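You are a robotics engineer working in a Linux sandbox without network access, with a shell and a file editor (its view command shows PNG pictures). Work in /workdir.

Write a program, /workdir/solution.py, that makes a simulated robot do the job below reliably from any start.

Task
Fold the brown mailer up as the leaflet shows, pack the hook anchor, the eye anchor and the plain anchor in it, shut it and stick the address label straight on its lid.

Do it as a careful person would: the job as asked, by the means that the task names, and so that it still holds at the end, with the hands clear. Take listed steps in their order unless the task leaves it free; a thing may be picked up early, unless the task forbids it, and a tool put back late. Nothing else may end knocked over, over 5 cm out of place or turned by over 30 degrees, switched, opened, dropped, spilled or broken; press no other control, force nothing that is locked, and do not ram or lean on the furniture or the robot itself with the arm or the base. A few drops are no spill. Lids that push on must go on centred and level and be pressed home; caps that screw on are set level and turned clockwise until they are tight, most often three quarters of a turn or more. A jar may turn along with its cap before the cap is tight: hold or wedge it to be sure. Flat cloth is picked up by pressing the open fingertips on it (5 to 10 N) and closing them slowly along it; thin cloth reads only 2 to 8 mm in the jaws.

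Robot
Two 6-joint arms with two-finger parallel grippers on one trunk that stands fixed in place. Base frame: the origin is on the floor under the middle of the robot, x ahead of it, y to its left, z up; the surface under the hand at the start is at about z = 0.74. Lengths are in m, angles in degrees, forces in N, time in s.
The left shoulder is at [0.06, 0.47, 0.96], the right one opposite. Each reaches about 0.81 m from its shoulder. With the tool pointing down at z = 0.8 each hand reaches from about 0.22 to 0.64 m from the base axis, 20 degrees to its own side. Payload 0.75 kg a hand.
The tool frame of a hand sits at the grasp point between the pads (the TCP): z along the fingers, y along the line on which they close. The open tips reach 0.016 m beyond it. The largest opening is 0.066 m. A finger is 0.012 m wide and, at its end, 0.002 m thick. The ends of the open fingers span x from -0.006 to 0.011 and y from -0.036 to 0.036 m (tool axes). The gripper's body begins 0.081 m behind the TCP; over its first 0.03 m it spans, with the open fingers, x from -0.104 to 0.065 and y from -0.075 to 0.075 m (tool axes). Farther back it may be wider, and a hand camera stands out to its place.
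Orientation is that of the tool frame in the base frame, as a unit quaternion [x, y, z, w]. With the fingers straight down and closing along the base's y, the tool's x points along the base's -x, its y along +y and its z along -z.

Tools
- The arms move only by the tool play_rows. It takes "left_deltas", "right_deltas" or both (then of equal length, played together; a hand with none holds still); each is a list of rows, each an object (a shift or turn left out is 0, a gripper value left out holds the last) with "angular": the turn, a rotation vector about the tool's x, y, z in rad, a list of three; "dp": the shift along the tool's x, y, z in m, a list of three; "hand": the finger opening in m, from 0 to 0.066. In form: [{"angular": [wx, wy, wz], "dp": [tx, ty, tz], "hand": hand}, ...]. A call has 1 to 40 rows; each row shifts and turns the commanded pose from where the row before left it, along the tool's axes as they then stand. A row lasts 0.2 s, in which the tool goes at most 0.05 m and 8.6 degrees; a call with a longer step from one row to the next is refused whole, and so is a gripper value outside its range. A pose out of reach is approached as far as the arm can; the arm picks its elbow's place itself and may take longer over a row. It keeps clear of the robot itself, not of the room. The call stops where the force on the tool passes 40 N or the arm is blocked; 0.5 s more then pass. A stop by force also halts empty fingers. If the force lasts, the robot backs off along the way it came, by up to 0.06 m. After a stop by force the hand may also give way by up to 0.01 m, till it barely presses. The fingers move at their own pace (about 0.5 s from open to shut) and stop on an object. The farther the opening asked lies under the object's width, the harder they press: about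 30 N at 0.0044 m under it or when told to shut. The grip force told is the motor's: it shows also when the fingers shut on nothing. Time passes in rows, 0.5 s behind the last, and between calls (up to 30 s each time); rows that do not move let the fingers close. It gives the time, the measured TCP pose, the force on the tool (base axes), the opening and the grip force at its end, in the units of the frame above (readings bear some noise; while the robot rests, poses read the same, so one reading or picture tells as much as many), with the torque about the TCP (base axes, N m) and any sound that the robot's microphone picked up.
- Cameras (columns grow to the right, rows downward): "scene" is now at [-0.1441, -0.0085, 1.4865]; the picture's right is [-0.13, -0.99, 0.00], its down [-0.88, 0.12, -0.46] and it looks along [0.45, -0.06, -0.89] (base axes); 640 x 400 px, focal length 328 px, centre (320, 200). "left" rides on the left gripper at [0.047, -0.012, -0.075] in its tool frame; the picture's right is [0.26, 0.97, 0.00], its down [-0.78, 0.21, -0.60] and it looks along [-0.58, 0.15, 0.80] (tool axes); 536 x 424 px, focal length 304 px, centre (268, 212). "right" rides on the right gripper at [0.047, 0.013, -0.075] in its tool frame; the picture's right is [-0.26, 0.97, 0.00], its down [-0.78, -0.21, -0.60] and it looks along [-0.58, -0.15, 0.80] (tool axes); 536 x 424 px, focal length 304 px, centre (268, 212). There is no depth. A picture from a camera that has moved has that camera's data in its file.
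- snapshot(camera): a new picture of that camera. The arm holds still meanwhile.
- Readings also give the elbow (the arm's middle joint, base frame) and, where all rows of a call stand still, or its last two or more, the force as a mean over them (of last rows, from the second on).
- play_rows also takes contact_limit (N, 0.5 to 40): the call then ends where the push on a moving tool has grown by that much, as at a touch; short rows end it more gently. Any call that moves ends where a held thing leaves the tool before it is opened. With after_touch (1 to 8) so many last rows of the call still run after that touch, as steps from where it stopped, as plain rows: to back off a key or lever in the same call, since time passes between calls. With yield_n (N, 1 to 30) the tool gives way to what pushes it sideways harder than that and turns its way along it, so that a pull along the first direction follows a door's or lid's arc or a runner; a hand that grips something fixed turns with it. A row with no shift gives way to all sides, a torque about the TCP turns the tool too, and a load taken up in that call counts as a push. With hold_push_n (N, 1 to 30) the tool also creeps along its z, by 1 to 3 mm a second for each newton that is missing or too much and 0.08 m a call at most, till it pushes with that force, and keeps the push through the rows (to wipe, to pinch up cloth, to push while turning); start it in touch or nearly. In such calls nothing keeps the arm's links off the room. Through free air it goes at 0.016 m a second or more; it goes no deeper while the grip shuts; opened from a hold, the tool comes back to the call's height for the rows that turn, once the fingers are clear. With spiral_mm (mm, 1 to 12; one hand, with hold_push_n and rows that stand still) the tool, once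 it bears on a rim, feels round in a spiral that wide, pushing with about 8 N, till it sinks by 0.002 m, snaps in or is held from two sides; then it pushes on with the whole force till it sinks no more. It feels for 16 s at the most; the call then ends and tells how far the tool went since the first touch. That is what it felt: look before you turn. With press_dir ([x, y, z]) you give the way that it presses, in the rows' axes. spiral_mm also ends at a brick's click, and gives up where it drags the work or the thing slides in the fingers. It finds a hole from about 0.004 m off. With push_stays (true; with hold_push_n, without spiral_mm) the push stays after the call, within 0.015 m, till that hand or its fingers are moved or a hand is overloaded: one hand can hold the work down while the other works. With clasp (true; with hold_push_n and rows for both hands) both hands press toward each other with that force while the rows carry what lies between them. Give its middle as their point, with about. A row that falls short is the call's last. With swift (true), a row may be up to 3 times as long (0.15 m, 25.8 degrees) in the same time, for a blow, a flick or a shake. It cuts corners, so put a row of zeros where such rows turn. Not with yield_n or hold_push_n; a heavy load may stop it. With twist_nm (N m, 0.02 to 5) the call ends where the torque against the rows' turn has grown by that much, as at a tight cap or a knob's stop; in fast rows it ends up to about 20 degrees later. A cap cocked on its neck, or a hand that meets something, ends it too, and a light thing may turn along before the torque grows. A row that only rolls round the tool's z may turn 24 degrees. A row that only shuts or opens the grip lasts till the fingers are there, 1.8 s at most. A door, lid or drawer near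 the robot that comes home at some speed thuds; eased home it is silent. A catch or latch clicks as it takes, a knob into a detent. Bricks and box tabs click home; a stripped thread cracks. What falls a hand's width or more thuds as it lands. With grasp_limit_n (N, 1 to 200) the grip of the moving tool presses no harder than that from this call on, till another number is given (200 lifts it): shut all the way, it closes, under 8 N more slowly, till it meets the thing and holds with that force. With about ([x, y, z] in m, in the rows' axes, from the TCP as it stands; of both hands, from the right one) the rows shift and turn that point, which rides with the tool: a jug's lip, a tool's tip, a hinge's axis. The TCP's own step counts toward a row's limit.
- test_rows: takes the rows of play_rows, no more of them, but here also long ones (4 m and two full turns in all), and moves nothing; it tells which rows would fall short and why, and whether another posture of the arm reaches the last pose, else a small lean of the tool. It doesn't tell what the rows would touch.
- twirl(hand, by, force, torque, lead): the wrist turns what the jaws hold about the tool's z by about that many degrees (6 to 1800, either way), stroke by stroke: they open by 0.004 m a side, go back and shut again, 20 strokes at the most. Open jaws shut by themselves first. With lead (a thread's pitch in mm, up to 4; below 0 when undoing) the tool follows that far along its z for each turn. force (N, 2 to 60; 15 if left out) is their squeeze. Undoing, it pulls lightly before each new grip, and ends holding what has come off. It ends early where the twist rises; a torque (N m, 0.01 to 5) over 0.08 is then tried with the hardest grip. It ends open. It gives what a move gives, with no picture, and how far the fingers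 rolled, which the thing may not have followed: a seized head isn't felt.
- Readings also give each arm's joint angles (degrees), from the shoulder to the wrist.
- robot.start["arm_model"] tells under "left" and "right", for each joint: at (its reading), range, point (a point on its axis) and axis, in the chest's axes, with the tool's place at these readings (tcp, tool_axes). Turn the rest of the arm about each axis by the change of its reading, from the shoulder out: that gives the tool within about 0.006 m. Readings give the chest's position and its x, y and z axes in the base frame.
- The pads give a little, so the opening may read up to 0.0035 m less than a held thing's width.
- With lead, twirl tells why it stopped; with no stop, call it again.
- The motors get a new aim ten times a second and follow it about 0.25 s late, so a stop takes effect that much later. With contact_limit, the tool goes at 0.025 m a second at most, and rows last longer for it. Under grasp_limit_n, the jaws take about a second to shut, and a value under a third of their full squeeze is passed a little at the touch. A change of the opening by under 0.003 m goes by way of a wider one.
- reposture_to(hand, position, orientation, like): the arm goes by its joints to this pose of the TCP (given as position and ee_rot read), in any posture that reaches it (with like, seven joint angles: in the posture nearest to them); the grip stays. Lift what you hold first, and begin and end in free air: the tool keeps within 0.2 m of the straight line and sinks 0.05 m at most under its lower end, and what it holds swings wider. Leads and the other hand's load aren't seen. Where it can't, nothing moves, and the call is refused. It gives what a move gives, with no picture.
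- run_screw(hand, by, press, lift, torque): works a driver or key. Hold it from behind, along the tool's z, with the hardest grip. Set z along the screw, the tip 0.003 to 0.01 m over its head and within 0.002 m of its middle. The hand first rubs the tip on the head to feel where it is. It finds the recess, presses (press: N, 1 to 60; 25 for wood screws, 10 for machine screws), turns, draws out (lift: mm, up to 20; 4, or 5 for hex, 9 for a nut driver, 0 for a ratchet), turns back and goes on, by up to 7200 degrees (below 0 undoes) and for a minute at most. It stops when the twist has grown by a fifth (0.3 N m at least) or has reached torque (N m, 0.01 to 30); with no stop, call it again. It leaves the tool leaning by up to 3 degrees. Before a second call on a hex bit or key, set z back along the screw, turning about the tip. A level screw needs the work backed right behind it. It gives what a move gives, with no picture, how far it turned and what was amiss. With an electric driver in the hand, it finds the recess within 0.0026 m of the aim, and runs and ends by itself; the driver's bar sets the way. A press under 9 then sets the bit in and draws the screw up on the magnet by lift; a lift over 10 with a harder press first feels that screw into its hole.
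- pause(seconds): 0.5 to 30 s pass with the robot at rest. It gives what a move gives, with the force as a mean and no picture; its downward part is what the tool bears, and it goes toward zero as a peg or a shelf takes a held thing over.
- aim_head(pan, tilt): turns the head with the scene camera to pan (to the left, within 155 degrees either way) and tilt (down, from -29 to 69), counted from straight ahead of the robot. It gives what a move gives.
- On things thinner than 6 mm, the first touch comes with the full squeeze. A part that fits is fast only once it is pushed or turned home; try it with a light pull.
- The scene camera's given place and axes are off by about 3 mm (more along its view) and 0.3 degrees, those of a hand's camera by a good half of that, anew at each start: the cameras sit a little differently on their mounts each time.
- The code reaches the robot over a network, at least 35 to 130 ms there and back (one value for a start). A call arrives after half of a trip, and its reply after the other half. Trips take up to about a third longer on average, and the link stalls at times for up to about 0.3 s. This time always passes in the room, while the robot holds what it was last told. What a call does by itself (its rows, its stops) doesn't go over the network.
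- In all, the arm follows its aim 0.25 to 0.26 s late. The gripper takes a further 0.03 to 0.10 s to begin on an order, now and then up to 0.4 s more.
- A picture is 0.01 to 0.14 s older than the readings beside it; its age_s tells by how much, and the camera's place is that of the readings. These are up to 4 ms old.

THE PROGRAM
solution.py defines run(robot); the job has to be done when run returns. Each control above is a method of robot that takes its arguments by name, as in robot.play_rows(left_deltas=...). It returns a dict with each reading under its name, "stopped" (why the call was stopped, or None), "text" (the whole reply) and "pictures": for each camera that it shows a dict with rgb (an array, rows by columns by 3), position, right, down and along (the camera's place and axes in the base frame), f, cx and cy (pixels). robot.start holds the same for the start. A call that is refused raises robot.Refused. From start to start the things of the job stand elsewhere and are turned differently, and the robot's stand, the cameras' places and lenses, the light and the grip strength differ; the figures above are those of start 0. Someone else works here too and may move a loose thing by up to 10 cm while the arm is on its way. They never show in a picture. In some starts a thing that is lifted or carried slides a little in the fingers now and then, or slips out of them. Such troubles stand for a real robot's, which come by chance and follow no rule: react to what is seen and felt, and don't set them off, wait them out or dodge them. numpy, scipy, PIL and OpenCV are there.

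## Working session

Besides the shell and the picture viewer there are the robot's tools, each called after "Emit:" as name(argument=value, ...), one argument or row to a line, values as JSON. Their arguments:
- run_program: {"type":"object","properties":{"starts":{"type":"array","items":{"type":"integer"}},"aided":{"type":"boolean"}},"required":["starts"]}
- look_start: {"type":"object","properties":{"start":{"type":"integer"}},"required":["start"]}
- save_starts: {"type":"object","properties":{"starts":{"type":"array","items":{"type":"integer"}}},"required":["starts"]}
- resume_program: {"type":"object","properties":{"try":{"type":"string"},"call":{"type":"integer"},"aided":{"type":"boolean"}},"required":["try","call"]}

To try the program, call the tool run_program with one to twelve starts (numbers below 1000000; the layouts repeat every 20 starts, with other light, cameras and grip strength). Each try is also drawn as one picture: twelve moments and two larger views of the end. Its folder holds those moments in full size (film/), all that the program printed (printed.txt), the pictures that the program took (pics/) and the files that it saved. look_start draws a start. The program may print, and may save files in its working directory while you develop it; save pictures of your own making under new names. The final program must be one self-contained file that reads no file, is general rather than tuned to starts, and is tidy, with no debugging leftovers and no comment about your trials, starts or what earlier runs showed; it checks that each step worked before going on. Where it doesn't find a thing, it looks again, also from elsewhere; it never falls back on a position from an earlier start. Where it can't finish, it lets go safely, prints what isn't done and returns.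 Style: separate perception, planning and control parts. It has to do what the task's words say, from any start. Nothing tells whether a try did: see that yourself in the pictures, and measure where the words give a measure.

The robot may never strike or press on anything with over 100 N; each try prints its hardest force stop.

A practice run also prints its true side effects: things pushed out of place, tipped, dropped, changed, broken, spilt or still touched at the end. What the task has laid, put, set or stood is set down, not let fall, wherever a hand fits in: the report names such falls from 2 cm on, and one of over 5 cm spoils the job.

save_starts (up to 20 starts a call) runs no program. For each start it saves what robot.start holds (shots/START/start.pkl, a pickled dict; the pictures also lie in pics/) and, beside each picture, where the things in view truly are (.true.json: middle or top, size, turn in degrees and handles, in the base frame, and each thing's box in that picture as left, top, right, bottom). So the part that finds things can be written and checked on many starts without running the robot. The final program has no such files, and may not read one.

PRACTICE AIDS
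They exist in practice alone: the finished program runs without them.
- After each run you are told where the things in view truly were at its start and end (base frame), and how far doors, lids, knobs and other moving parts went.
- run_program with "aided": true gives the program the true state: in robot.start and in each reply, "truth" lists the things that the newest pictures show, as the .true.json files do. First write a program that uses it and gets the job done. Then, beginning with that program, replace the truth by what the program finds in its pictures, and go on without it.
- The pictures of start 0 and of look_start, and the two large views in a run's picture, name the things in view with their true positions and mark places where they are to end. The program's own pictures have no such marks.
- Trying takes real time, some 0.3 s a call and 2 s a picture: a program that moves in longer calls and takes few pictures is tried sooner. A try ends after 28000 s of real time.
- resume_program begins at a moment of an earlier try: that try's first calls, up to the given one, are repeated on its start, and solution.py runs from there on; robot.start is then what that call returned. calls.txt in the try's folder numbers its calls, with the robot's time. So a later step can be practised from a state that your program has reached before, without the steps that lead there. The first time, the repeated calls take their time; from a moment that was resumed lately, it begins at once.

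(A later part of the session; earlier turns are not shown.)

```bash
cd /workdir; sed -n 1,330p src/c_plan.py
```

```text
# ======================================================================================
# Planning: the hands' manoeuvres
# ======================================================================================

# A way point of the fingertips' midpoint; what is left out stays as it was. Speed is in
# mm a row, and force is what the tips are to exert there.
Way = namedtuple('Way', 'p R gap speed force', defaults=(None,) * 5)

# A manoeuvre of one hand, with the sign of its wrist's bend: the ways to where it looks,
# from there close to the work, of the work itself and away from it.
Plan = namedtuple('Plan', 'side wrist hover near work leave', defaults=((),) * 3)

OPEN = 66.0
LET_UP = Way(force=0 * Z)


def still(rows):
    return [Way()] * rows


def backed(pose, distance):
    """Where the fingertips are when drawn back along the fingers."""
    return pose.p - distance * pose.R[:, 2]


def outward(side, tilt, roll, azimuth=0):
    """A hand that leans out to its own side, or by the azimuth toward the robot."""
    away = cos(azimuth) * side * V - sin(azimuth) * U
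    return turn(np.cross(Z, away), tilt) @ turn(Z, side * roll) @ tool(Z, side * U)


def astride(side, tilt, pitch=0):
    """A hand that closes across a side wall, with its housing away from the lid."""
    return turn(V, pitch) @ tool(lean(side * V, tilt), -V)


def plan_park(side):
    """Out of the scene camera's view, in the base frame."""
    return Plan(side, 1, [Way(vec(330, side * 420, 1000), tool(Z, V), OPEN, force=0 * Z)])


def plan_views(side):
    """Looks at the flat blank from three ways, by which the arm's joints are gauged."""
    views = (((-10, 130, 110), (0, 0.25, 1), V), ((10, 120, 70), (0.25, 0.7, 1), side * U),
             ((45, 130, 85), (0, 0.5, 1), V))
    flip = vec(1, side, 1)
    return [Plan(side, 1, [Way(flip * p, tool(flip * back, closing), OPEN)]) for p, back, closing in views]


def plan_inspections(side):
    """Looks at one side of the mailer from several ways."""
    return [Plan(side, 1, [Way(vec(u, side * v, z), outward(side, tilt, 0), OPEN)])
            for u, v, z, tilt in ((0, 175, 140, 20), (20, 200, 220, 30), (-30, 210, 130, 5))]


def plan_hold(side, u, v, tilt, closing=-V):
    """Holds the card down with the shut fingertips."""
    R = tool(lean(side * V, tilt), closing)
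    return Plan(side, 1, [Way(vec(u, v, 95), R, OPEN)], [Way(vec(u, v, 70), gap=0), Way(vec(u, v, 20))],
                [Way(vec(u, v, 5), speed=5), Way(force=-18 * Z)],
                [LET_UP, Way(vec(u, v, 70), speed=20), Way(vec(u, v, 95), gap=OPEN)])


def plan_side_hold(side):
    """The other hand holds the base down while a side is worked on."""
    return {RIGHT: plan_hold(LEFT, -13, 42, 25), LEFT: plan_hold(RIGHT, -13, -35, 20)}[side]


def plan_nip(side, u, edge, angle, closing, tilt):
    """Bends up a flat edge: one fingertip stands on the card, the other presses on its rim."""
    out, heel, start = side * V, vec(u, side * (edge - 61), CARD), -2.6

    def way(bend, span, height=0, **more):
        R = turn(np.cross(out, Z), bend)
        return Way(heel + R @ out * span / 2 + height * Z, R @ tool(lean(-U, tilt), closing), **more)

    return Plan(
        side, 1, [way(start, OPEN, 70, gap=OPEN), way(start, OPEN, 18)], [way(start, OPEN, 8)],
        [way(start, OPEN, 1, speed=3), Way(force=-15 * Z), way(start, 61, gap=52), *still(3),
         *[way(bend, 60.5) for bend in steps(start, angle, 3)], *still(20)],
        [Way(gap=OPEN), Way(), LET_UP, way(angle, 70, 22, speed=8), way(angle / 2, 62, 75)])


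def plan_ear_nip(end):
    return plan_nip(RIGHT, EAR_U * end, 148, 28, V, 10 if end == BACK else 0)


def plan_side_nip(side):
    return plan_nip(side, -6, INNER_END, 38, -V, 10)


# A wall's angle, its ear's, and the slant of the hand on the ear, while the wall is raised.
WALL_STATIONS = {
    FRONT: [(15, 45, 15), (30, 44, 25), (50, 32, 35), (70, 20, 45), (90, -4, 55), (110, -20, 55),
            (130, -28, 55), (156, -28, 55)],
    BACK: [(20, 42, 35), (35, 30, 35), (50, 18, 35), (70, 5, 35), (90, 0, 35), (110, -5, 35),
           (130, -15, 35), (145, -23, 35), (161, -33, 35)]}
WALL_PUSH = {FRONT: 0, BACK: 5}     # what it takes to swing a wall all the way over
WALL_WAIT = {FRONT: 6, BACK: 20}    # seconds for which it is held there
EAR_U, EAR_DEPTH = 80, 23           # where an ear is pinched: along it, and from its crease


def ear_grip(end, wall, ear, slant):
    place = folded(('ear', end, RIGHT), {WALLS[end]: wall, ('ear', end, RIGHT): ear})
    return place @ Pose(vec(end * EAR_U, -EAR_V - EAR_DEPTH, CARD / 2),
                        tool(end * sin(slant) * U - cos(slant) * V, Z))


def plan_ear_scoop(end, bend=12):
    """Slips a finger under a wall's bent-up right ear, lifts the ear and pinches it."""
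    first, gap, low = WALL_STATIONS[end][0], 36, 26 * sin(min(bend, 15))
    R = ear_grip(end, first[0] + (5 if end == BACK else 0), 45, first[2]).R

    def way(angle, radius, height=0, **more):
        finger = turn(-U, angle) @ vec(0, -radius, height) + vec(end * EAR_U, -EAR_V, CARD / 2)
        return Way(finger + R[:, 1] * gap / 2, R, **more)

    return Plan(
        RIGHT, -end, [way(0, 65, 90, gap=gap), way(0, 65, 16)], [way(0, 65, low + 2)],
        [way(0, 62, low, speed=3), way(0, 48, low, speed=3),
         *[way(*station, -1.5, speed=6) for station in ((15, 45), (30, 38), (45, EAR_DEPTH + 1))],
         Way(ear_grip(end, 0, 48, 0).p, gap=4, speed=4), Way(*ear_grip(end, *first), 0, 4), *still(2)])


def plan_ear_pinch(end, wall, ear):
    """Pinches the right ear of a wall that is already part of the way up."""
    grip = ear_grip(end, wall, ear, np.interp(wall, (45, 70), (70, 45)))
    return Plan(RIGHT, -end, [Way(backed(grip, 60) + 30 * Z, grip.R, OPEN), Way(backed(grip, 55))],
                [Way(backed(grip, 35), gap=36)], [Way(grip.p, speed=8), Way(gap=0), *still(2)])


def plan_wall(end, start=15):
    """Swings a wall by its pinched ear so far over that it springs back to upright."""
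    slant = WALL_STATIONS[end][-1][2]
    push = WALL_PUSH[end] * turn(V, -end * 150) @ Z
    ways = [Way(*ear_grip(end, *station), speed=4, force=push * (station[0] > 120))
            for station in WALL_STATIONS[end] if station[0] > min(start + 10, 80)]
    back = [Way(*ear_grip(end, wall, ear, slant), speed=6) for wall, ear in ((130, -20), (110, -10), (90, 0))]
    return Plan(RIGHT, -end, [ways[0]._replace(gap=0)], ways[:2], ways[2:],
                [LET_UP, Way(gap=14), Way(), *back, Way(gap=30), Way(), Way(backed(back[-1], 50), speed=10)])


def plan_ear(end, side):
    """Sweeps an ear into the box with the shut fingers, far enough for it to stay across."""
    angles = (-15, 30, 60, 90, 125, 150)
    table = {FRONT: ((5, 0, -5, -10, -10, -10), (40, 40, 40, 38, 35, 35), (24, 13, 6, 5, 6, 6)),
             BACK: ((0, 0, 10, 10, 20, 25), (45, 45, 45, 45, 50, 50), (22, 11, 7, 5, 3, 4))}[end]

    def way(angle, speed):
        azimuth, tilt, behind = (np.interp(angle, angles, row) for row in table)
        swung = turn(Z, side * end * angle) @ vec(end * behind, side * 44, 16)
        return Way(vec(end * WALL_U, side * EAR_V, 0) + swung, outward(side, tilt, -60, azimuth),
                   speed=speed)

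    start, out = way(-18, 9), side * V
    back = [way(angle, 15) for angle in (125, 100, 75, 60)]
    return Plan(
        side, -1, [Way(start.p + 30 * out + 80 * Z, start.R, 0), Way(start.p + 30 * out + 25 * Z)],
        [Way(start.p + 12 * out + 8 * Z), Way(start.p)],
        [way(angle, 9) for angle in (0, 15, 30, 45, 60, 75, 90, 108, 125, 138, 150)],
        back + [Way(back[-1].p + 35 * out + 40 * Z), *plan_ear_view(side).hover])


def plan_ear_view(side):
    return Plan(side, -1, [Way(vec(0, side * 190, 90), outward(side, 43, -60), OPEN)])


def plan_erect(side):
    """Pushes both walls upright from behind, so that their ears sink below the side's top."""
    def way(u, v, z, speed=None):
        return Way(vec(u, side * v, z), speed=speed)

    return Plan(
        side, -1, [Way(vec(-85, side * 170, 110), outward(side, 45, -60), 0)], [],
        [way(-88, 125, 65), way(-85, 86, 40, 15), way(-62, 86, 40, 4), Way(), way(-78, 90, 42, 8),
         way(-80, 165, 90), way(0, 195, 125), way(135, 175, 115), way(125, 118, 110),
         way(56, 118, 112, 8), Way(), way(90, 125, 112, 8), way(90, 190, 120)])


GRIP_U = -8             # where along a side wall it is handled


def finger_way(side, v, z, R, gap, speed=None, inner=False):
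    """The way that puts the outer, or the inner, fingertip at a place across a side."""
    return Way(vec(GRIP_U, side * v, z) + (-1 if inner else 1) * side * R[:, 1] * gap / 2, R, gap, speed)


def plan_side_scoop(side):
    """Slips a finger under a side's bent-up end and stands the whole side up."""
    R = astride(side, 33)

    def way(angle, radius, speed):
        return finger_way(side, SIDE_V + radius * cos(angle) + 1.5 * sin(angle),
                          1.5 + radius * sin(angle) - 1.5 * cos(angle), R, OPEN, speed)

    return Plan(
        side, -1, [finger_way(side, 230, z, R, OPEN) for z in (70, 25)],
        [finger_way(side, 228, 4, R, OPEN, 10)],
        [finger_way(side, 208, 4, R, OPEN, 4), way(8, 108, 6), way(15, 108, 6),
         *[way(angle, 106, 10) for angle in (25, 35, 45, 55, 65, 75, 83, 90)], *still(20)],
        [way(75, 106, 15), way(60, 106, 15), way(45, 106, 15), way(42, 135, 15)])


def plan_side_roll(side, outer=39, top=0, inner=15):
    """Rolls a side, which stands at these angles, over the ears and down inside."""
    def way(v, z, tilt, gap, speed=6):
        R = outward(side, tilt, np.interp(v, (110, 190), (-90, -70)))
        return finger_way(side, v, z, R, gap, speed, inner=True)

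    def behind(angle):
        """A finger behind the inner panel, or behind the outer one if the side is curled."""
        places = fold({('outer', side): angle, ('top', side): top, ('inner', side): inner})
        if top + inner > 60:
            _, v, z = places['outer', side](vec(0, side * (SIDE_V + 44), -1))
            return finger_way(side, side * v, z, outward(side, 40, -72), OPEN, 8)
        _, v, z = places['inner', side](vec(0, side * (INNER_V + 38), -4))
        return way(side * v, z, 25, 52, 10)

    # The inner fingertip's place, the hand's tilt and the gap, by how far the side is curled.
    curling = {20: (83, 98, 25, 52), 45: (68, 88, 25, 52), 60: (58, 76, 25, 54), 90: (50, 62, 25, 57),
               110: (51, 45, 21, 54), 135: (55, 28, 16, 50), 145: (62, 19, 12, 43), 160: (76, 22, 8, 28),
               175: (89, 30, 5, 12)}
    start = behind(outer - 12)
    return Plan(
        side, 1, [way(190, 140, 15, OPEN, 20), way(200, 110, 20, OPEN, 20)],
        [start._replace(p=start.p + 40 * Z + 28 * side * V, speed=20), start],
        [*map(behind, steps(outer - 12, 90, 12)),
         *[way(*station) for curl, station in curling.items() if curl > min(top + inner, 80)],
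         Way(vec(GRIP_U, side * 95, 30), astride(side, 5), 0), *still(2)],
        [way(76, 35, 8, 34)._replace(force=0 * Z), way(48, 50, 21, OPEN, 10), way(45, 95, 25, OPEN, 10),
         *plan_inspections(side)[0].hover])


def plan_side_lock(side, force):
    """Pinches a rolled side and rocks the hand, which wipes the tabs down into their slots."""
    return Plan(
        side, 1, [Way(vec(GRIP_U, side * 95, 33), astride(side, 6), 13, 6)], [],
        [Way(gap=0), *still(3), Way(force=-force * Z), Way(R=astride(side, 0)), Way(R=astride(side, -7)),
         Way()],
        [Way(gap=14, force=0 * Z), Way(R=astride(side, 0), gap=26),
         Way(vec(GRIP_U, side * 95, 90), speed=15), *plan_inspections(side)[0].hover])


def plan_seat(side):
    """Presses a rolled side wall down on its top."""
    return Plan(side, 1, [Way(vec(GRIP_U, side * 95, 90), astride(side, 8), OPEN)],
                [Way(vec(GRIP_U, side * 92, 70), astride(side, 5), 3), Way()],
                [Way(vec(GRIP_U, side * 91, 61), speed=4), Way(force=-26 * Z), Way()],
                [LET_UP, Way(vec(GRIP_U, side * 95, 110))])


def plan_carry(side, path):
    """Pinches a rolled side wall and slides the mailer through poses in its own frame."""
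    grip = Pose(vec(GRIP_U, side * 95, 34), astride(side, 0))
    return Plan(side, 1, [Way(grip.p + 56 * Z, grip.R, OPEN)],
                [Way(grip.p + 36 * Z, gap=26), Way(grip.p, speed=15)],
                [Way(gap=0), *still(2), *[Way(*pose @ grip, speed=12) for pose in path], Way()],
                [Way(gap=26), Way(), Way(path[-1](grip.p + 56 * Z), speed=15)])


def plan_drag(side, press, path):
    """Presses on the card at a pose and slides the mailer through poses in its own frame."""
    points = [pose(press.p) for pose in [WORLD, *path]]
    ways = [Way(b, speed=8, force=-7 * Z + 3.5 * at_most(b - a, 1)) for a, b in zip(points, points[1:])]
    return Plan(side, 1, [Way(press.p + 90 * Z, press.R, OPEN)],
                [Way(press.p + 60 * Z, gap=0), Way(press.p + 12 * Z)],
                [Way(press.p, speed=4), Way(force=-7 * Z), *ways, Way(), Way(force=-7 * Z)],
                [LET_UP, Way(points[-1] + 90 * Z, speed=20)])


def plan_pick(R, height, along=0):
    """Grips an anchor, in its own frame, whose axis lies at this height."""
    grip, back = vec(along, 0, max(height - 6, 3.5)), -R[:, 2]
    return Plan(RIGHT, 1, [Way(vec(30, 0, 100) + 30 * R[:, 0], R, OPEN)],
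                [Way(grip + 35 * back, gap=36), Way(grip + 14 * back, speed=10)],
                [Way(gap=36), Way(grip, speed=4), Way(gap=0), *still(2)],
                [Way(grip + 20 * Z, speed=8), Way(grip + 80 * Z)])


# Where each anchor's middle is laid (toward the lid, and toward its head), and how far the
# hand leans from the lid for it.
BERTHS = {'hook': (29, 8, 26), 'eye': (-12, 8, 2), 'plain': (8, -25, 15)}


def plan_put(anchor, closing, head):
    """Lays an anchor in the box, with its head toward the side `head`."""
    u, v, tilt = BERTHS[anchor.name]
    R, p = tool(lean(-U, tilt), closing), vec(u, head * (v + GRIP - anchor.length / 2), 8)
    back = -R[:, 2]
    return Plan(RIGHT, 1, [Way(vec(-25, -260, 90), R), Way(vec(-25, -170, 90)), Way(p + 85 * back),
                           Way(p + 30 * back, speed=15)],
                [Way(p + 10 * back, speed=8)], [Way(p, speed=3), Way()],
                [Way(gap=24), Way(), Way(p + 40 * back, speed=10), Way(p + 95 * back),
                 Way(vec(-25, -170, 100)), Way(vec(-25, -260, 110))])


def plan_put_back(pick):
    """Sets an anchor down again where it was picked."""
    grip, R = pick.work[1].p, pick.hover[0].R
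    return Plan(RIGHT, 1, [Way(grip + 80 * Z, R)], [Way(grip + 20 * Z)], [Way(grip, speed=4), Way()],
                [Way(gap=36), Way(), Way(grip - 60 * R[:, 2], speed=10)])


def plan_peek():
    """Looks down into the open mailer."""
    return Plan(RIGHT, 1, [Way(vec(-25, -170, 150), tool(lean(-U, 10), -V), OPEN), Way(vec(-10, -12, 150))],
                leave=[Way(vec(-25, -200, 150))])


def lid_angles(tilt, wings=0, flap=0):
    """Crease angles with the lid tilted from upright toward shut."""
    back = np.interp(tilt, (-30, -6, 5), (60, 84, 90))
    return {'back': back, 'lid': tilt + 90 - back, 'flap': flap,
            ('wing', LEFT): wings, ('wing', RIGHT): wings}


def plan_wing_bend(side, tilt):
    """Pinches a wing of the lid and bends it in; the two hands take turns at going far."""
    def grip(angle):
        return folded(('wing', side), lid_angles(tilt, angle)) @ Pose(
            vec(LID_U + 72, side * (WING_V + 28), CARD / 2), tool(cos(25) * U + sin(25) * side * V, -side * Z))

    angles = {LEFT: (20, 45, 50, 50, 50, 50, 85, 116, 116, 85, 58),
              RIGHT: (20, 50, 85, 116, 116, 85, 58, 58, 58, 58, 58)}[side]
    start = grip(0)
    return Plan(side, 1, [Way(backed(start, 60) + 20 * side * V, start.R, OPEN)],
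                [Way(backed(start, 40), gap=40), Way(start.p, speed=15)],
                [Way(gap=0), *still(2), Way(force=-6 * Z), *[Way(*grip(a), speed=5) for a in angles]],
```

```bash
cd /workdir; sed -n 331,625p src/c_plan.py
```

```text
                [Way(gap=30, force=0 * Z), Way(), Way(backed(grip(58), 50), speed=15),
                 Way(vec(20, side * 200, 220), outward(side, 30, 0))])


def plan_flap(tilt):
    """Pinches the tuck flap and bends it, but no more than leaves it the spring that holds
    the lid shut."""
    def grip(angle):
        return folded('flap', lid_angles(tilt, 0, angle)) @ Pose(
            vec(FLAP_U + 24, -40, CARD / 2), tool(cos(25) * U - sin(25) * V, Z))

    start = grip(0)
    return Plan(RIGHT, 1, [Way(vec(40, -130, 240), start.R, OPEN), Way(backed(start, 42))],
                [Way(start.p, gap=40, speed=15)],
                [Way(gap=0), *still(2), Way(force=-7 * Z),
                 *[Way(*grip(a), speed=5) for a in steps(0, 108, 15)], *still(20)],
                [*[Way(*grip(a), speed=8) for a in (90, 75, 58)], Way(gap=30, force=0 * Z), Way(),
                 Way(backed(grip(58), 45), speed=15), Way(backed(grip(58), 45) - 150 * V)])


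def plan_wing_squeeze(side, tilt):
    """Squeezes a bent wing flat against the lid, so that it springs back to just past square."""
    def way(angle):
        places = fold(lid_angles(tilt, angle))
        point = places['lid'].inv(places['wing', side](vec(LID_U + 56, side * (WING_V + 34), -1)))
        gap = point[2] + np.interp(angle, (110, 150), (13, 2))
        hand = Pose(point - gap / 2 * Z, tool(cos(62) * U + sin(62) * side * V, -side * Z))
        return Way(*places['lid'] @ hand, gap, 5)

    start = way(55)
    return Plan(side, 1, [Way(vec(40, side * 180, 200), outward(side, 40, 0), OPEN),
                          Way(backed(start, 45), start.R)],
                [Way(backed(start, 15), gap=start.gap, speed=10)],
                [*map(way, (55, 65, 80, 95, 110, 130, 150, 165)), Way(gap=4), *still(15)],
                [*map(way, (150, 130, 110, 90)), Way(backed(way(90), 40), speed=15),
                 Way(vec(20, side * 210, 200), outward(side, 30, 0))])


TUCK = 121      # how far the flap is bent in to pass inside the front wall


def over_lid(pitch):
    """A hand that closes along the lid, and leans toward the front by pitch."""
    return turn(V, -pitch) @ tool(lean(-V, 18), -U)


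def cage(tilt, flap, radius):
    """One fingertip behind the lid, the other on the flap at a radius from its crease."""
    pitch = np.interp(tilt, (25, 35, 62, 66), (-4, 0, 22, 24))
    gap = (radius * sin(flap) + 2) / cos(tilt - pitch) + np.interp(flap, (60, 86, 106), (20, 12, -3))
    point = folded('flap', lid_angles(tilt, 0, flap))(vec(FLAP_U + radius, -10, 0))
    return Way(point - over_lid(pitch)[:, 1] * (gap / 2 + 1), over_lid(pitch), gap, 5)


def plan_lower(tilt, flap):
    """Swings the lid most of the way down, and bends the flap in meanwhile."""
    caged = np.clip(tilt - 3, 35, 52)
    start, *bend = [cage(np.interp(angle, (flap, 106), (tilt, caged)), angle,
                         np.interp(angle, (95, 106), (31, 36))) for angle in (flap, *steps(flap, 106, 12))]
    return Plan(RIGHT, 1, [Way(vec(50, -150, 225), over_lid(0), OPEN)],
                [start._replace(p=backed(start, 20), speed=25)],
                [start, *bend, cage(max(caged, 45), TUCK - 2, 42), cage(53, TUCK, 42)])


def plan_shut():
    """Leads the flap of the lowered lid in behind the front wall, and presses the lid home."""
    def press(tilt, pitch, gap):
        point = folded('lid', lid_angles(tilt))(vec(FLAP_U - 32, -10, 0))
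        return Way(point + over_lid(pitch)[:, 1] * (gap / 2 + 1), over_lid(pitch), gap, 4)

    end = press(90, 0, 60)
    return Plan(RIGHT, 1, [cage(53, TUCK, 42)], [],
                [cage(62, TUCK, 42), cage(66, TUCK - 1, 39), cage(71, 108, 32), press(73, 5, 48),
                 press(76, 0, 60), press(82, 0, 60), end, Way(force=-10 * Z), Way()],
                [LET_UP, Way(end.p + 15 * Z, speed=4), Way(end.p + 50 * Z), Way(vec(-20, -190, 150))])


LID_TOP = 59.5
LABEL_SPOT = planar(0, -20)
LABEL_DIP, LABEL_AHEAD = 37, 27     # how a peeled label hangs, and its middle from the fingertips
SHOWN = vec(-14, -20, 125)          # where the fingertips hold it to be looked at


def dipping(angle):
    """A hand that points along x and down, and closes from above and below."""
    return tool(sin(angle) * Z - cos(angle) * U, -Z)


def plan_peel():
    """Pinches the label's free end, in the label's frame, and peels it up off the feeder."""
    return Plan(LEFT, -1, [Way(vec(-44, 0, 90), dipping(33), OPEN), Way(vec(-48, 0, 30))],
                [Way(vec(-43, 0, 16), gap=30, speed=10), Way(vec(-42, 0, 0), speed=8)],
                [Way(vec(-29, 0, 0), speed=5), Way(gap=0), *still(2)],
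                [Way(vec(x, 0, z), speed=5) for x, z in ((-30, 12), (-36, 28), (-46, 48), (-60, 70))])


def plan_unpeel():
    """Lays the label back on its feeder."""
    peel = plan_peel()
    return Plan(LEFT, -1, [Way(peel.leave[-1].p + 15 * Z, dipping(33))], peel.leave[::-1], peel.work[:1],
                [Way(gap=30), Way(), Way(vec(-55, 0, 5), speed=5), Way(vec(-60, 0, 70))])


def plan_show():
    """The left hand holds the label over the lid, and the right hand's camera looks at it."""
    return (Plan(LEFT, -1, [Way(SHOWN + vec(0, 170, 15), dipping(32)), Way(SHOWN)]),
            Plan(RIGHT, 1, [Way(vec(35, -55, 175), outward(RIGHT, 12, 0), OPEN)]))


def plan_lay(held):
    """Lays the label on the lid far end first; `held` is how it lies off in the fingers."""
    site = LABEL_SPOT @ held.inv
    R = site.R @ dipping(32)
    path = [site(vec(u, 0, z)) for u, z in ((-14, 110), (-14, 99), (-20, 88), (-24, 77), (-26, 67))]
    end = path[-1] - 4 * R[:, 1]
    return Plan(LEFT, -1, [Way(path[0] + 12 * Z, R)], [Way(path[0], speed=6)],
                [Way(p, speed=3) for p in path[1:]],
                [Way(end, gap=8), Way(), Way(end - 15 * site.R[:, 0], speed=3),
                 Way(end - 28 * site.R[:, 0] + 8 * Z, speed=3), Way(vec(-45, 60, 140)), Way(vec(-30, 200, 160))])


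def dab(u, force):
    return [LET_UP, Way(vec(u, 0, LID_TOP + 6), speed=10), Way(vec(u, 0, LID_TOP), speed=4),
            Way(force=-force * Z), Way()]


def lifted(u):
    return [LET_UP, Way(vec(u, 0, LID_TOP + 7), speed=7)]


def placed(ways, site):
    return [way if way.p is None else way._replace(p=site(way.p)) for way in ways]


def plan_tack():
    """Presses the laid part of the label on, and holds it while the other hand lets go."""
    parts = ([Way(vec(35, -50, 120), outward(RIGHT, 38, 0, -15), 0)], [Way(vec(25, 0, 75), speed=15)],
             dab(25, 8) + lifted(25) + dab(2, 10), lifted(2) + [Way(vec(10, -20, 100))])
    return Plan(RIGHT, 1, *[placed(ways, LABEL_SPOT) for ways in parts])


def plan_smooth(site):
    """Presses the label on all over, from its far end."""
    work = []
    for gap in (10, 38):
        for u in steps(44, -35, 10):
            work += [Way(gap=gap), *dab(u, 11), *lifted(u)]
    parts = [Way(vec(35, 0, 100), astride(RIGHT, 0), 10)], [Way(vec(35, 0, 70), speed=15)], work
    return Plan(RIGHT, 1, *[placed(ways, site) for ways in parts], [Way(site(vec(-35, 0, 110)))])


# ======================================================================================
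# Planning: where on the table the mailer is worked on
# ======================================================================================

MOUNTING_PLATE = Block(on_table(0, 0), vec(180, 700), 90)       # the robot's own
JOINT_MARGIN = vec(3, 4, 18, 7, 6, 7)


def stations(plan):
    """The fingertips' poses, gaps and forces along a plan."""
    last, result = Way(gap=0, force=0 * Z), []
    for way in (*plan.hover, *plan.near, *plan.work, *plan.leave):
        last = Way(*(old if new is None else new for old, new in zip(last, way)))
        if way.p is not None or way.R is not None or way.force is not None:
            result.append((Pose(last.p, last.R), last.gap, last.force))
    return result


def poses_of(plan, frame=WORLD):
    return [frame @ pose for pose, _, _ in stations(plan)]


def reachable(side, wrist, poses, margin=JOINT_MARGIN):
    q = postures(side, poses[0]).get(wrist)
    return allowed(q, margin) and follow(side, q, poses, margin) is not None


def within_reach(plan, frame, slack=0):
    """Whether the arm can follow a plan, and is never told to push into its own stand."""
    if not reachable(plan.side, plan.wrist, poses_of(plan, frame), JOINT_MARGIN - slack):
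        return False
    for pose, gap, force in stations(plan):
        q = postures(plan.side, frame @ pose)[plan.wrist]
        command = forward(plan.side, q + give(plan.side, q, frame.R @ force))
        if MOUNTING_PLATE.distance(command(hand_points(gap))).min() < 5 - 2 * slack:
            return False
    return True


def swept(plans):
    """Points that the hands pass through."""
    return np.vstack([pose(hand_points(gap)) for plan in plans for pose, gap, _ in stations(plan)])


def card_points(angles):
    places = fold(angles)
    return np.vstack([places[name](np.linspace(a, b, 2 + int(np.linalg.norm(b - a) / 15)))
                      for name in NAMES for a, b, _ in MARKS[name]])


def clearance(points, obstacles):
    return min(obstacle.distance(points).min() for obstacle in obstacles)


def choose_site(here, wish, angles, plans, obstacles, tolerance):
    """A place near the wished one with room and reach for the plans; None if here will do."""
    card, hands = card_points(angles), swept(plans)
    hands = hands[(hands[:, 2] < 105) & (np.linalg.norm(hands[:, :2], axis=1) > 110)]
    hands = np.vstack([np.unique(np.round(hands / 3) * 3, axis=0), 0 * Z])

    def detour(site):
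        return np.sum(np.r_[(site.p - wish.p)[:2] / (30, 45), wrap(site.yaw - wish.yaw) / 10] ** 2)

    def crowding(site):
        room = min(clearance(site(card), obstacles),
                   clearance(site(hands), [*obstacles, MOUNTING_PLATE]))
        return (max(16 - room, 0) / 4) ** 2

    def fits(site, slack=0):
        return all(within_reach(plan, site, slack) for plan in plans)

    best, least = None, 30
    if fits(here, min(tolerance / 3, 2.5)):
        least = crowding(here) + detour(here) / 2 - tolerance
    sites = [on_table(wish.p[0] + x, wish.p[1] + y, wish.yaw + yaw) for x in range(-48, 49, 12)
             for y in range(-72, 73, 12) for yaw in range(-20, 21, 5)]
    for site in sorted(sites, key=detour):
        if detour(site) >= least:
            break
        cost = detour(site) + crowding(site)
        if cost < least and fits(site):
            best, least = site, cost
    return best


def choose_route(start, goal, angles, obstacles):
    """Poses by which the mailer slides to the goal: straight, or by a place to turn at."""
    card = card_points(angles)
    middle = planar(*(card.min(0) + card.max(0))[:2] * 0.3)

    def route(*via):
        poses = [pose @ middle for pose in (start, *via, goal)]
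        return [pose @ middle.inv for pose in in_steps(poses, 25, 6)]

    def room(poses):
        return min(clearance(pose(card), obstacles) for pose in poses)

    enough = min(room([start, goal]) - 2, 8)
    if room(route()) >= enough:
        return route()
    pivots = [goal.p + vec(x, y, 0) for x in range(-30, 61, 30) for y in range(-90, 61, 30)]
    routes = [route(Pose(p, start.R), Pose(p, goal.R)) for p in pivots]
    return max(routes, key=lambda poses: min(room(poses), enough) - 0.1 * len(poses))


def choose_presses(route, obstacles):
    """Where the hands press the flat blank to drag it, and how much of a route they can go."""
    spots = [vec(u, side * v, CARD) for side in HAND for u, v in (
        (0, 135), (0, 190), (-82, 120), (82, 120), (-85, 40), (85, 40), (170, 40), (175, 110))]
    upright, hand = tool(Z, V), hand_points(0)

    def fine(side, p):
        return (275 < p[0] < 520 and clearance(Pose(p, upright)(hand), obstacles) > 0
                and allowed(postures(side, Pose(p, upright)).get(1), JOINT_MARGIN))

    tracks = [np.array([pose(spot) for pose in route]) for spot in spots]
    fines = {side: np.array([[fine(side, p) for p in track] for track in tracks]) for side in HAND}
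    options = []
    for a, b in product(range(len(spots)), repeat=2):
        good = fines[LEFT][a] & fines[RIGHT][b] & ((tracks[a] - tracks[b])[:, 1] > 185)
        count, span = np.cumprod(good).sum(), np.linalg.norm(spots[a] - spots[b])
        if span > 230:
            options.append((count, -abs(span - 280), a, b))
    count, _, a, b = max(options)
    R = route[0].R.T @ upright
    return {LEFT: Pose(spots[a], R), RIGHT: Pose(spots[b], R)}, route[:count]


def choose_packing(anchor, place, height, mailer, angles):
    """The plans to pick an anchor from its place and to lay it in the mailer, or None."""
    card = mailer(card_points(angles))
    card = card[card[:, 2] > TABLE + 30]
    inward = np.sign(place.R[:, 1] @ (shoulder(RIGHT) - place.p)) * V
    options = []
    for tilt, closing, turned in product((0, 12, 24), (V, -V), (-U, U)):
        R = tool(lean(inward, tilt), closing)
        pick = plan_pick(R, height)
        put = plan_put(anchor, turned, np.sign(V @ tool(Z, turned) @ R.T @ U))
        hand, entry = place(swept([pick])), poses_of(put, mailer)[0]
        room = min(cdist(hand, card).min(), MOUNTING_PLATE.distance(hand).min() + 15)
        spin = np.degrees(np.linalg.norm(rotvec((place.R @ R).T @ entry.R)))
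        if reachable(RIGHT, 1, poses_of(pick, place) + poses_of(put, mailer)):
            options.append((max(35 - room, 0) + tilt / 3 + spin / 30, len(options), (pick, put)))
    return min(options)[2] if options else None
```

```bash
cd /workdir; cat src/c_control.py src/d_hands.py
```

```text
# ======================================================================================
# Control
# ======================================================================================

JOINT_LAG = vec(0.40, 0.60, 0.58, 0.25, 0.2, 0.4)       # degrees lost to friction
JOINT_LEAD = vec(0, -0.8, -0.45, 0, 0, 0)               # degrees that make up for the usual sag


class Arm:
    """What is known of one arm; makes the rows that bring it to true poses."""

    def __init__(self, side, reading):
        self.side, self.name = side, HAND[side]
        self.offsets = np.zeros(6)      # true joint angles less the read ones
        self.bias = JOINT_LEAD          # commanded joint angles less the read ones, at rest
        self.update(reading)
        self.gap = min(self.width, OPEN)
        self.resync()
        self.unsure = False             # whether its command is only guessed

    def update(self, reading):
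        name = self.name
        self.read = Pose(1000 * vec(*reading[name + '_position']),
                         Rotation.from_quat(reading[name + '_ee_rot']).as_matrix())
        self.width = 1000 * reading[name + '_width']
        self.felt = vec(*reading[name + '_ft_force'])
        q = np.delete(reading[name + '_joint angles'], 2)
        J = jacobian(self.side, q) * np.pi / 180
        self.q = q + np.linalg.pinv(J) @ (self.read(TIP) - forward(self.side, q).p)

    def aim(self, q):
        """The command under which the joints come to rest at these readings."""
        return forward(self.side, q + self.bias) @ Pose(-TIP, np.eye(3))

    def resync(self):
        """After a stop, the arm has sagged from the pose that it took as its command."""
        self.command = self.aim(self.q)
        self.goal, self.q_goal = self.pose, self.q
        self.slack, self.force, self.unsure = np.zeros(6), np.zeros(3), True

    def is_off(self, shift, spin):
        """Whether the hand rests more than so many mm or degrees from its goal."""
        error = self.goal.inv @ self.pose
        return np.linalg.norm(error.p) > shift or np.degrees(np.linalg.norm(rotvec(error.R))) > spin

    def calibrate(self, offsets):
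        self.offsets = offsets
        self.goal = forward(self.side, self.q_goal + offsets)

    @property
    def pose(self):
        return forward(self.side, self.q + self.offsets)

    def row_to(self, goal, gap, force):
        q = inverse(self.side, goal, self.q_goal)
        if not allowed(q):
            raise Failed(f'a pose is out of the {self.name} arm\'s reach')
        q = q - self.offsets
        self.slack = np.clip(self.slack + (q - self.q_goal) / 0.08, -1, 1)
        if force.any() and np.allclose(q, self.q_goal):
            self.slack *= 0.3
        command = self.aim(q + JOINT_LAG * self.slack + give(self.side, q, force))
        step = self.command.inv @ command
        shift, spin = at_most(step.p, 49), at_most(rotvec(step.R), np.radians(8.5))
        self.command = self.command @ Pose(shift, from_rotvec(spin))
        self.goal, self.q_goal, self.gap, self.force = goal, q, gap, force
        return {'dp': (shift / 1000).tolist(), 'angular': spin.tolist(), 'hand': float(np.clip(gap / 1000, 0, 0.066))}

    def learn(self):
        """Leads the joints by what they still lack, and takes up their friction that way."""
        if not self.force.any():
            lack = self.q_goal - self.q
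            self.bias = np.clip(self.bias + 0.7 * np.clip(lack, -2, 2), -4, 4)
            self.slack = np.where(np.abs(lack) > 0.2 * JOINT_LAG, np.sign(lack), self.slack)


class Arms:
    """Moves the hands along way points given in a frame of choice."""

    SPEED, TURN_RATE, FORCE_RATE, MOST_ROWS = 35.0, 6.5, 6.0, 40
    LEAST_GAP_CHANGE = 3.2

    def __init__(self, robot):
        self.robot = robot
        self.arm = {side: Arm(side, robot.start) for side in HAND}
        self.frame = WORLD
        self.clicks = 0

    def at(self, side):
        """Where the fingertips are, by the readings."""
        return self.frame.inv @ self.arm[side].pose

    def goal(self, side):
        return self.frame.inv @ self.arm[side].goal

    def take(self, reply):
        for arm in self.arm.values():
            arm.update(reply)
        self.clicks += reply['text'].count('click')
        return reply

    def wait(self, seconds):
        self.take(self.robot.pause(seconds=seconds))

    def spelled_out(self, side, ways, count):
        """`count` way points with nothing left out, in the base frame."""
        arm, frame = self.arm[side], self.frame
        path = [Way(*arm.goal, arm.gap, None, arm.force)]
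        for way in (list(ways) + [Way()] * count)[:count]:
            last = path[-1]
            path.append(Way(last.p if way.p is None else frame(way.p),
                            last.R if way.R is None else frame.R @ way.R,
                            last.gap if way.gap is None else way.gap, way.speed or self.SPEED,
                            last.force if way.force is None else frame.R @ way.force))
        return path[1:]

    def rows(self, legs):
        """The rows that bring each hand to its next way point, all in the same time."""
        starts, count = {}, 1
        for side, way in legs.items():
            arm = self.arm[side]
            spin = rotvec(arm.goal.R.T @ way.R)
            starts[side] = arm.goal, spin, arm.gap, arm.force
            count = max(count, np.linalg.norm(way.p - arm.goal.p) / way.speed,
                        np.degrees(np.linalg.norm(spin)) / self.TURN_RATE,
                        np.linalg.norm(way.force - arm.force) / self.FORCE_RATE)
        rows = []
        for share in steps(0, 1, 1 / (count - 1e-6)):
            rows.append({})
            for side, (pose, spin, gap, force) in starts.items():
                way = legs[side]
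                goal = Pose(pose.p + share * (way.p - pose.p), pose.R @ from_rotvec(share * spin))
                jumps = max(abs(way.gap - gap) // self.LEAST_GAP_CHANGE, 1)
                rows[-1][side] = self.arm[side].row_to(
                    goal, gap + round(share * jumps) / jumps * (way.gap - gap),
                    force + share * (way.force - force))
        return rows

    def send(self, legs, **options):
        """Plays the legs. Gives None, or why they were stopped and in which leg.

        A row that falls short ends a call; the rows after it follow in the next."""
        before = {side: copy(arm) for side, arm in self.arm.items()}
        try:
            rows = [(index, row) for index, leg in enumerate(legs) for row in self.rows(leg)]
        except Failed:
            self.arm = before
            raise
        while rows:
            batch = rows[:self.MOST_ROWS]
            deltas = {HAND[side] + '_deltas': [row[side] for _, row in batch] for side in legs[0]}
            reply = self.take(self.robot.play_rows(**deltas, **options))
            if reply['stopped']:
                number = re.search(r'row (\d+)', reply['stopped'])
                index, row = batch[min(int(number[1]) if number else 1, len(batch)) - 1]
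                for side, arm in self.arm.items():
                    arm.resync()
                    arm.gap = 1000 * row[side]['hand'] if side in row else arm.gap
                return reply['stopped'], index
            short = re.search(r'as far as the arm can: row (\d+)', reply['text'])
            for side in legs[0]:
                self.arm[side].unsure |= bool(short)
            rows = rows[int(short[1]) if short else len(batch):]
        return None

    def home_in(self, ways):
        """Makes up for rows that the robot has cut short, with hands that are in free air."""
        off = {side: way for side, way in ways.items() if self.arm[side].is_off(12, 4)}
        for side in off:
            self.arm[side].resync()
        if off and self.send([{side: way._replace(speed=12) for side, way in off.items()}]):
            return False
        for side in ways:
            self.arm[side].learn()
        return not any(self.arm[side].is_off(12, 4) for side in ways)

    def play(self, paths, learn=False, carrying=False, **options):
        """Plays way points for one or both hands together. Tells whether all were played.

        Card that slides out from between the fingers stops a call; that is played on."""
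        count = max(map(len, paths.values()))
        pressing = [side for side, arm in self.arm.items() if arm.force.any()]
        full = {side: self.spelled_out(side, paths.get(side, ()), count)
                for side in {*paths, *pressing}}
        sides, first = list(paths), 0
        for _ in range(8):
            stop = self.send([{side: full[side][i] for side in sides} for i in range(first, count)],
                             **options)
            if stop is None:
                return not learn or self.home_in({side: full[side][-1] for side in paths})
            if carrying or 'left the tool' not in stop[0]:
                break
            sides, first = list(full), first + stop[1]
        return False

    def move(self, side, *ways, **options):
        return self.play({side: ways}, **options)

    def reposture(self, side, q):
        """Goes by the joints to these true joint angles."""
        arm = self.arm[side]
        tcp = forward(side, q - arm.offsets) @ Pose(-TIP, np.eye(3))
        self.take(self.robot.reposture_to(
            hand=arm.name, position=(tcp.p / 1000).tolist(),
            orientation=Rotation.from_matrix(tcp.R).as_quat().tolist(),
            like=np.insert(q - arm.offsets, 2, 0).tolist()))
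        arm.bias = JOINT_LEAD
        arm.resync()
        arm.command, arm.unsure = tcp, False

    def turn_over(self, side, q):
        """Goes to these joint angles at once, or in two swings if one would be too wide."""
        try:
            self.reposture(side, q)
        except self.robot.Refused:
            halfway = (self.arm[side].q + q) / 2
            halfway[4] = np.copysign(max(abs(halfway[4]), 15), halfway[4])
            self.reposture(side, halfway)
            self.reposture(side, q)

    def can_go(self, side, *poses, wrist=None):
        """Whether a hand can go straight through poses, ending with this bend of the wrist."""
        arm = self.arm[side]
        q = follow(side, arm.q_goal + arm.offsets, [arm.goal] + [self.frame @ pose for pose in poses])
        return q is not None and wrist in (None, np.sign(q[4]))


class Hands:
    """Plays plans, with a look at the mailer before the fingers come close."""

    def __init__(self, arms, eyes):
        self.arms, self.eyes = arms, eyes
        self.keeping = set()        # hands that grip something which they must not drop
        self.holding = set()        # hands that hold the card down

    def play(self, part, *plans, **options):
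        """Plays one part of the plans together."""
        options.setdefault('learn', part in ('hover', 'near'))
        if part == 'work':
            self.eyes.belief.doubt(3, 1.2)
        require(self.arms.play({plan.side: getattr(plan, part) for plan in plans}, **options),
                'a hand was stopped on its way')

    def swing_points(self, side):
        """Places in free air beside the mailer, where a wrist may turn over."""
        x, y, _ = self.eyes.belief.place.p
        return [self.arms.frame.inv(vec(x + dx, y + side * dy, TABLE + height))
                for height in (180, 230) for dy in (240, 300, 190) for dx in (-10, -60, -110, 40)]

    def prepare(self, plan):
        """Brings an arm into a posture from which it can go straight to a plan's start."""
        arms, side, first = self.arms, plan.side, poses_of(plan)[0]
        if arms.can_go(side, first, wrist=plan.wrist):
            return
        points = self.swing_points(side)
        entry = next((arms.frame @ Pose(p, first.R) for p in points if reachable(
            side, plan.wrist, [arms.frame @ Pose(p, first.R), arms.frame @ first], JOINT_MARGIN - 3)), None)
        require(entry, f'the {HAND[side]} arm cannot reach its work')
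        now = arms.goal(side)
        if np.linalg.norm(now.p - points[0]) > 30 and side * (now.p - points[0]) @ V < 30:
            out = next((p for p in points if arms.can_go(side, Pose(p, now.R))), None)
            require(out is not None and arms.move(side, Way(out)), f'the {HAND[side]} arm is stuck')
        arms.turn_over(side, postures(side, entry)[plan.wrist])

    def hover(self, *plans, **options):
        for plan in plans:
            self.prepare(plan)
        self.play('hover', *plans, **options)

    def look(self, *plans):
        for plan in plans:
            self.eyes.look(plan.side)

    def approach(self, *plans):
        self.hover(*plans)
        self.look(*plans)
        self.play('near', *plans)

    def work(self, *plans):
        self.approach(*plans)
        self.play('work', *plans)

    def angle(self, name):
        """A crease's angle; where it is not known, it is looked at from elsewhere."""
        belief, side = self.eyes.belief, RIGHT if isinstance(name, str) else name[-1]
        for plan in plan_inspections(side):
            if belief.doubts[name] >= SURE and within_reach(plan, belief.place):
                self.arms.frame = belief.place
                self.hover(plan)
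                self.look(plan)
        require(belief.doubts[name] < SURE, 'a panel of the mailer is not to be seen')
        return belief.angles[name]

    def holds(self, side, least, most=OPEN):
        return least < self.arms.arm[side].width < most

    def let_go(self):
        """Backs both hands out of the work; one that holds the card down goes last."""
        arms = self.arms
        arms.frame = WORLD
        for side in sorted(set(HAND) - self.keeping, key=lambda side: side in self.holding):
            pose = arms.arm[side].pose
            if pose.p[2] < TABLE + 240:
                gap = 0 if side in self.holding else min(arms.arm[side].width + 24, OPEN)
                arms.move(side, Way(gap=gap, force=0 * Z), Way(), grasp_limit_n=200)
                for back, up in ((40, 5), (40, 70)):
                    if arms.can_go(side, Pose(backed(pose, back) + up * Z, pose.R)):
                        arms.move(side, Way(backed(pose, back) + up * Z, speed=15))
        self.holding.clear()

    def hold(self, plan, looking=True):
        """Holds the card down until `release`."""
        self.hover(plan)
        if looking:
            self.look(plan)
        self.holding.add(plan.side)
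        self.play('near', plan)
        self.play('work', plan)

    def release(self, plan):
        self.play('leave', plan)
        self.holding.remove(plan.side)

    def park(self):
        self.arms.frame = WORLD
        free = [side for side in HAND if side not in self.keeping]
        self.hover(*map(plan_park, free), learn=False)
        for side, arm in self.arms.arm.items():
            if arm.unsure and side in free:
                self.arms.reposture(side, arm.q_goal + arm.offsets)
```

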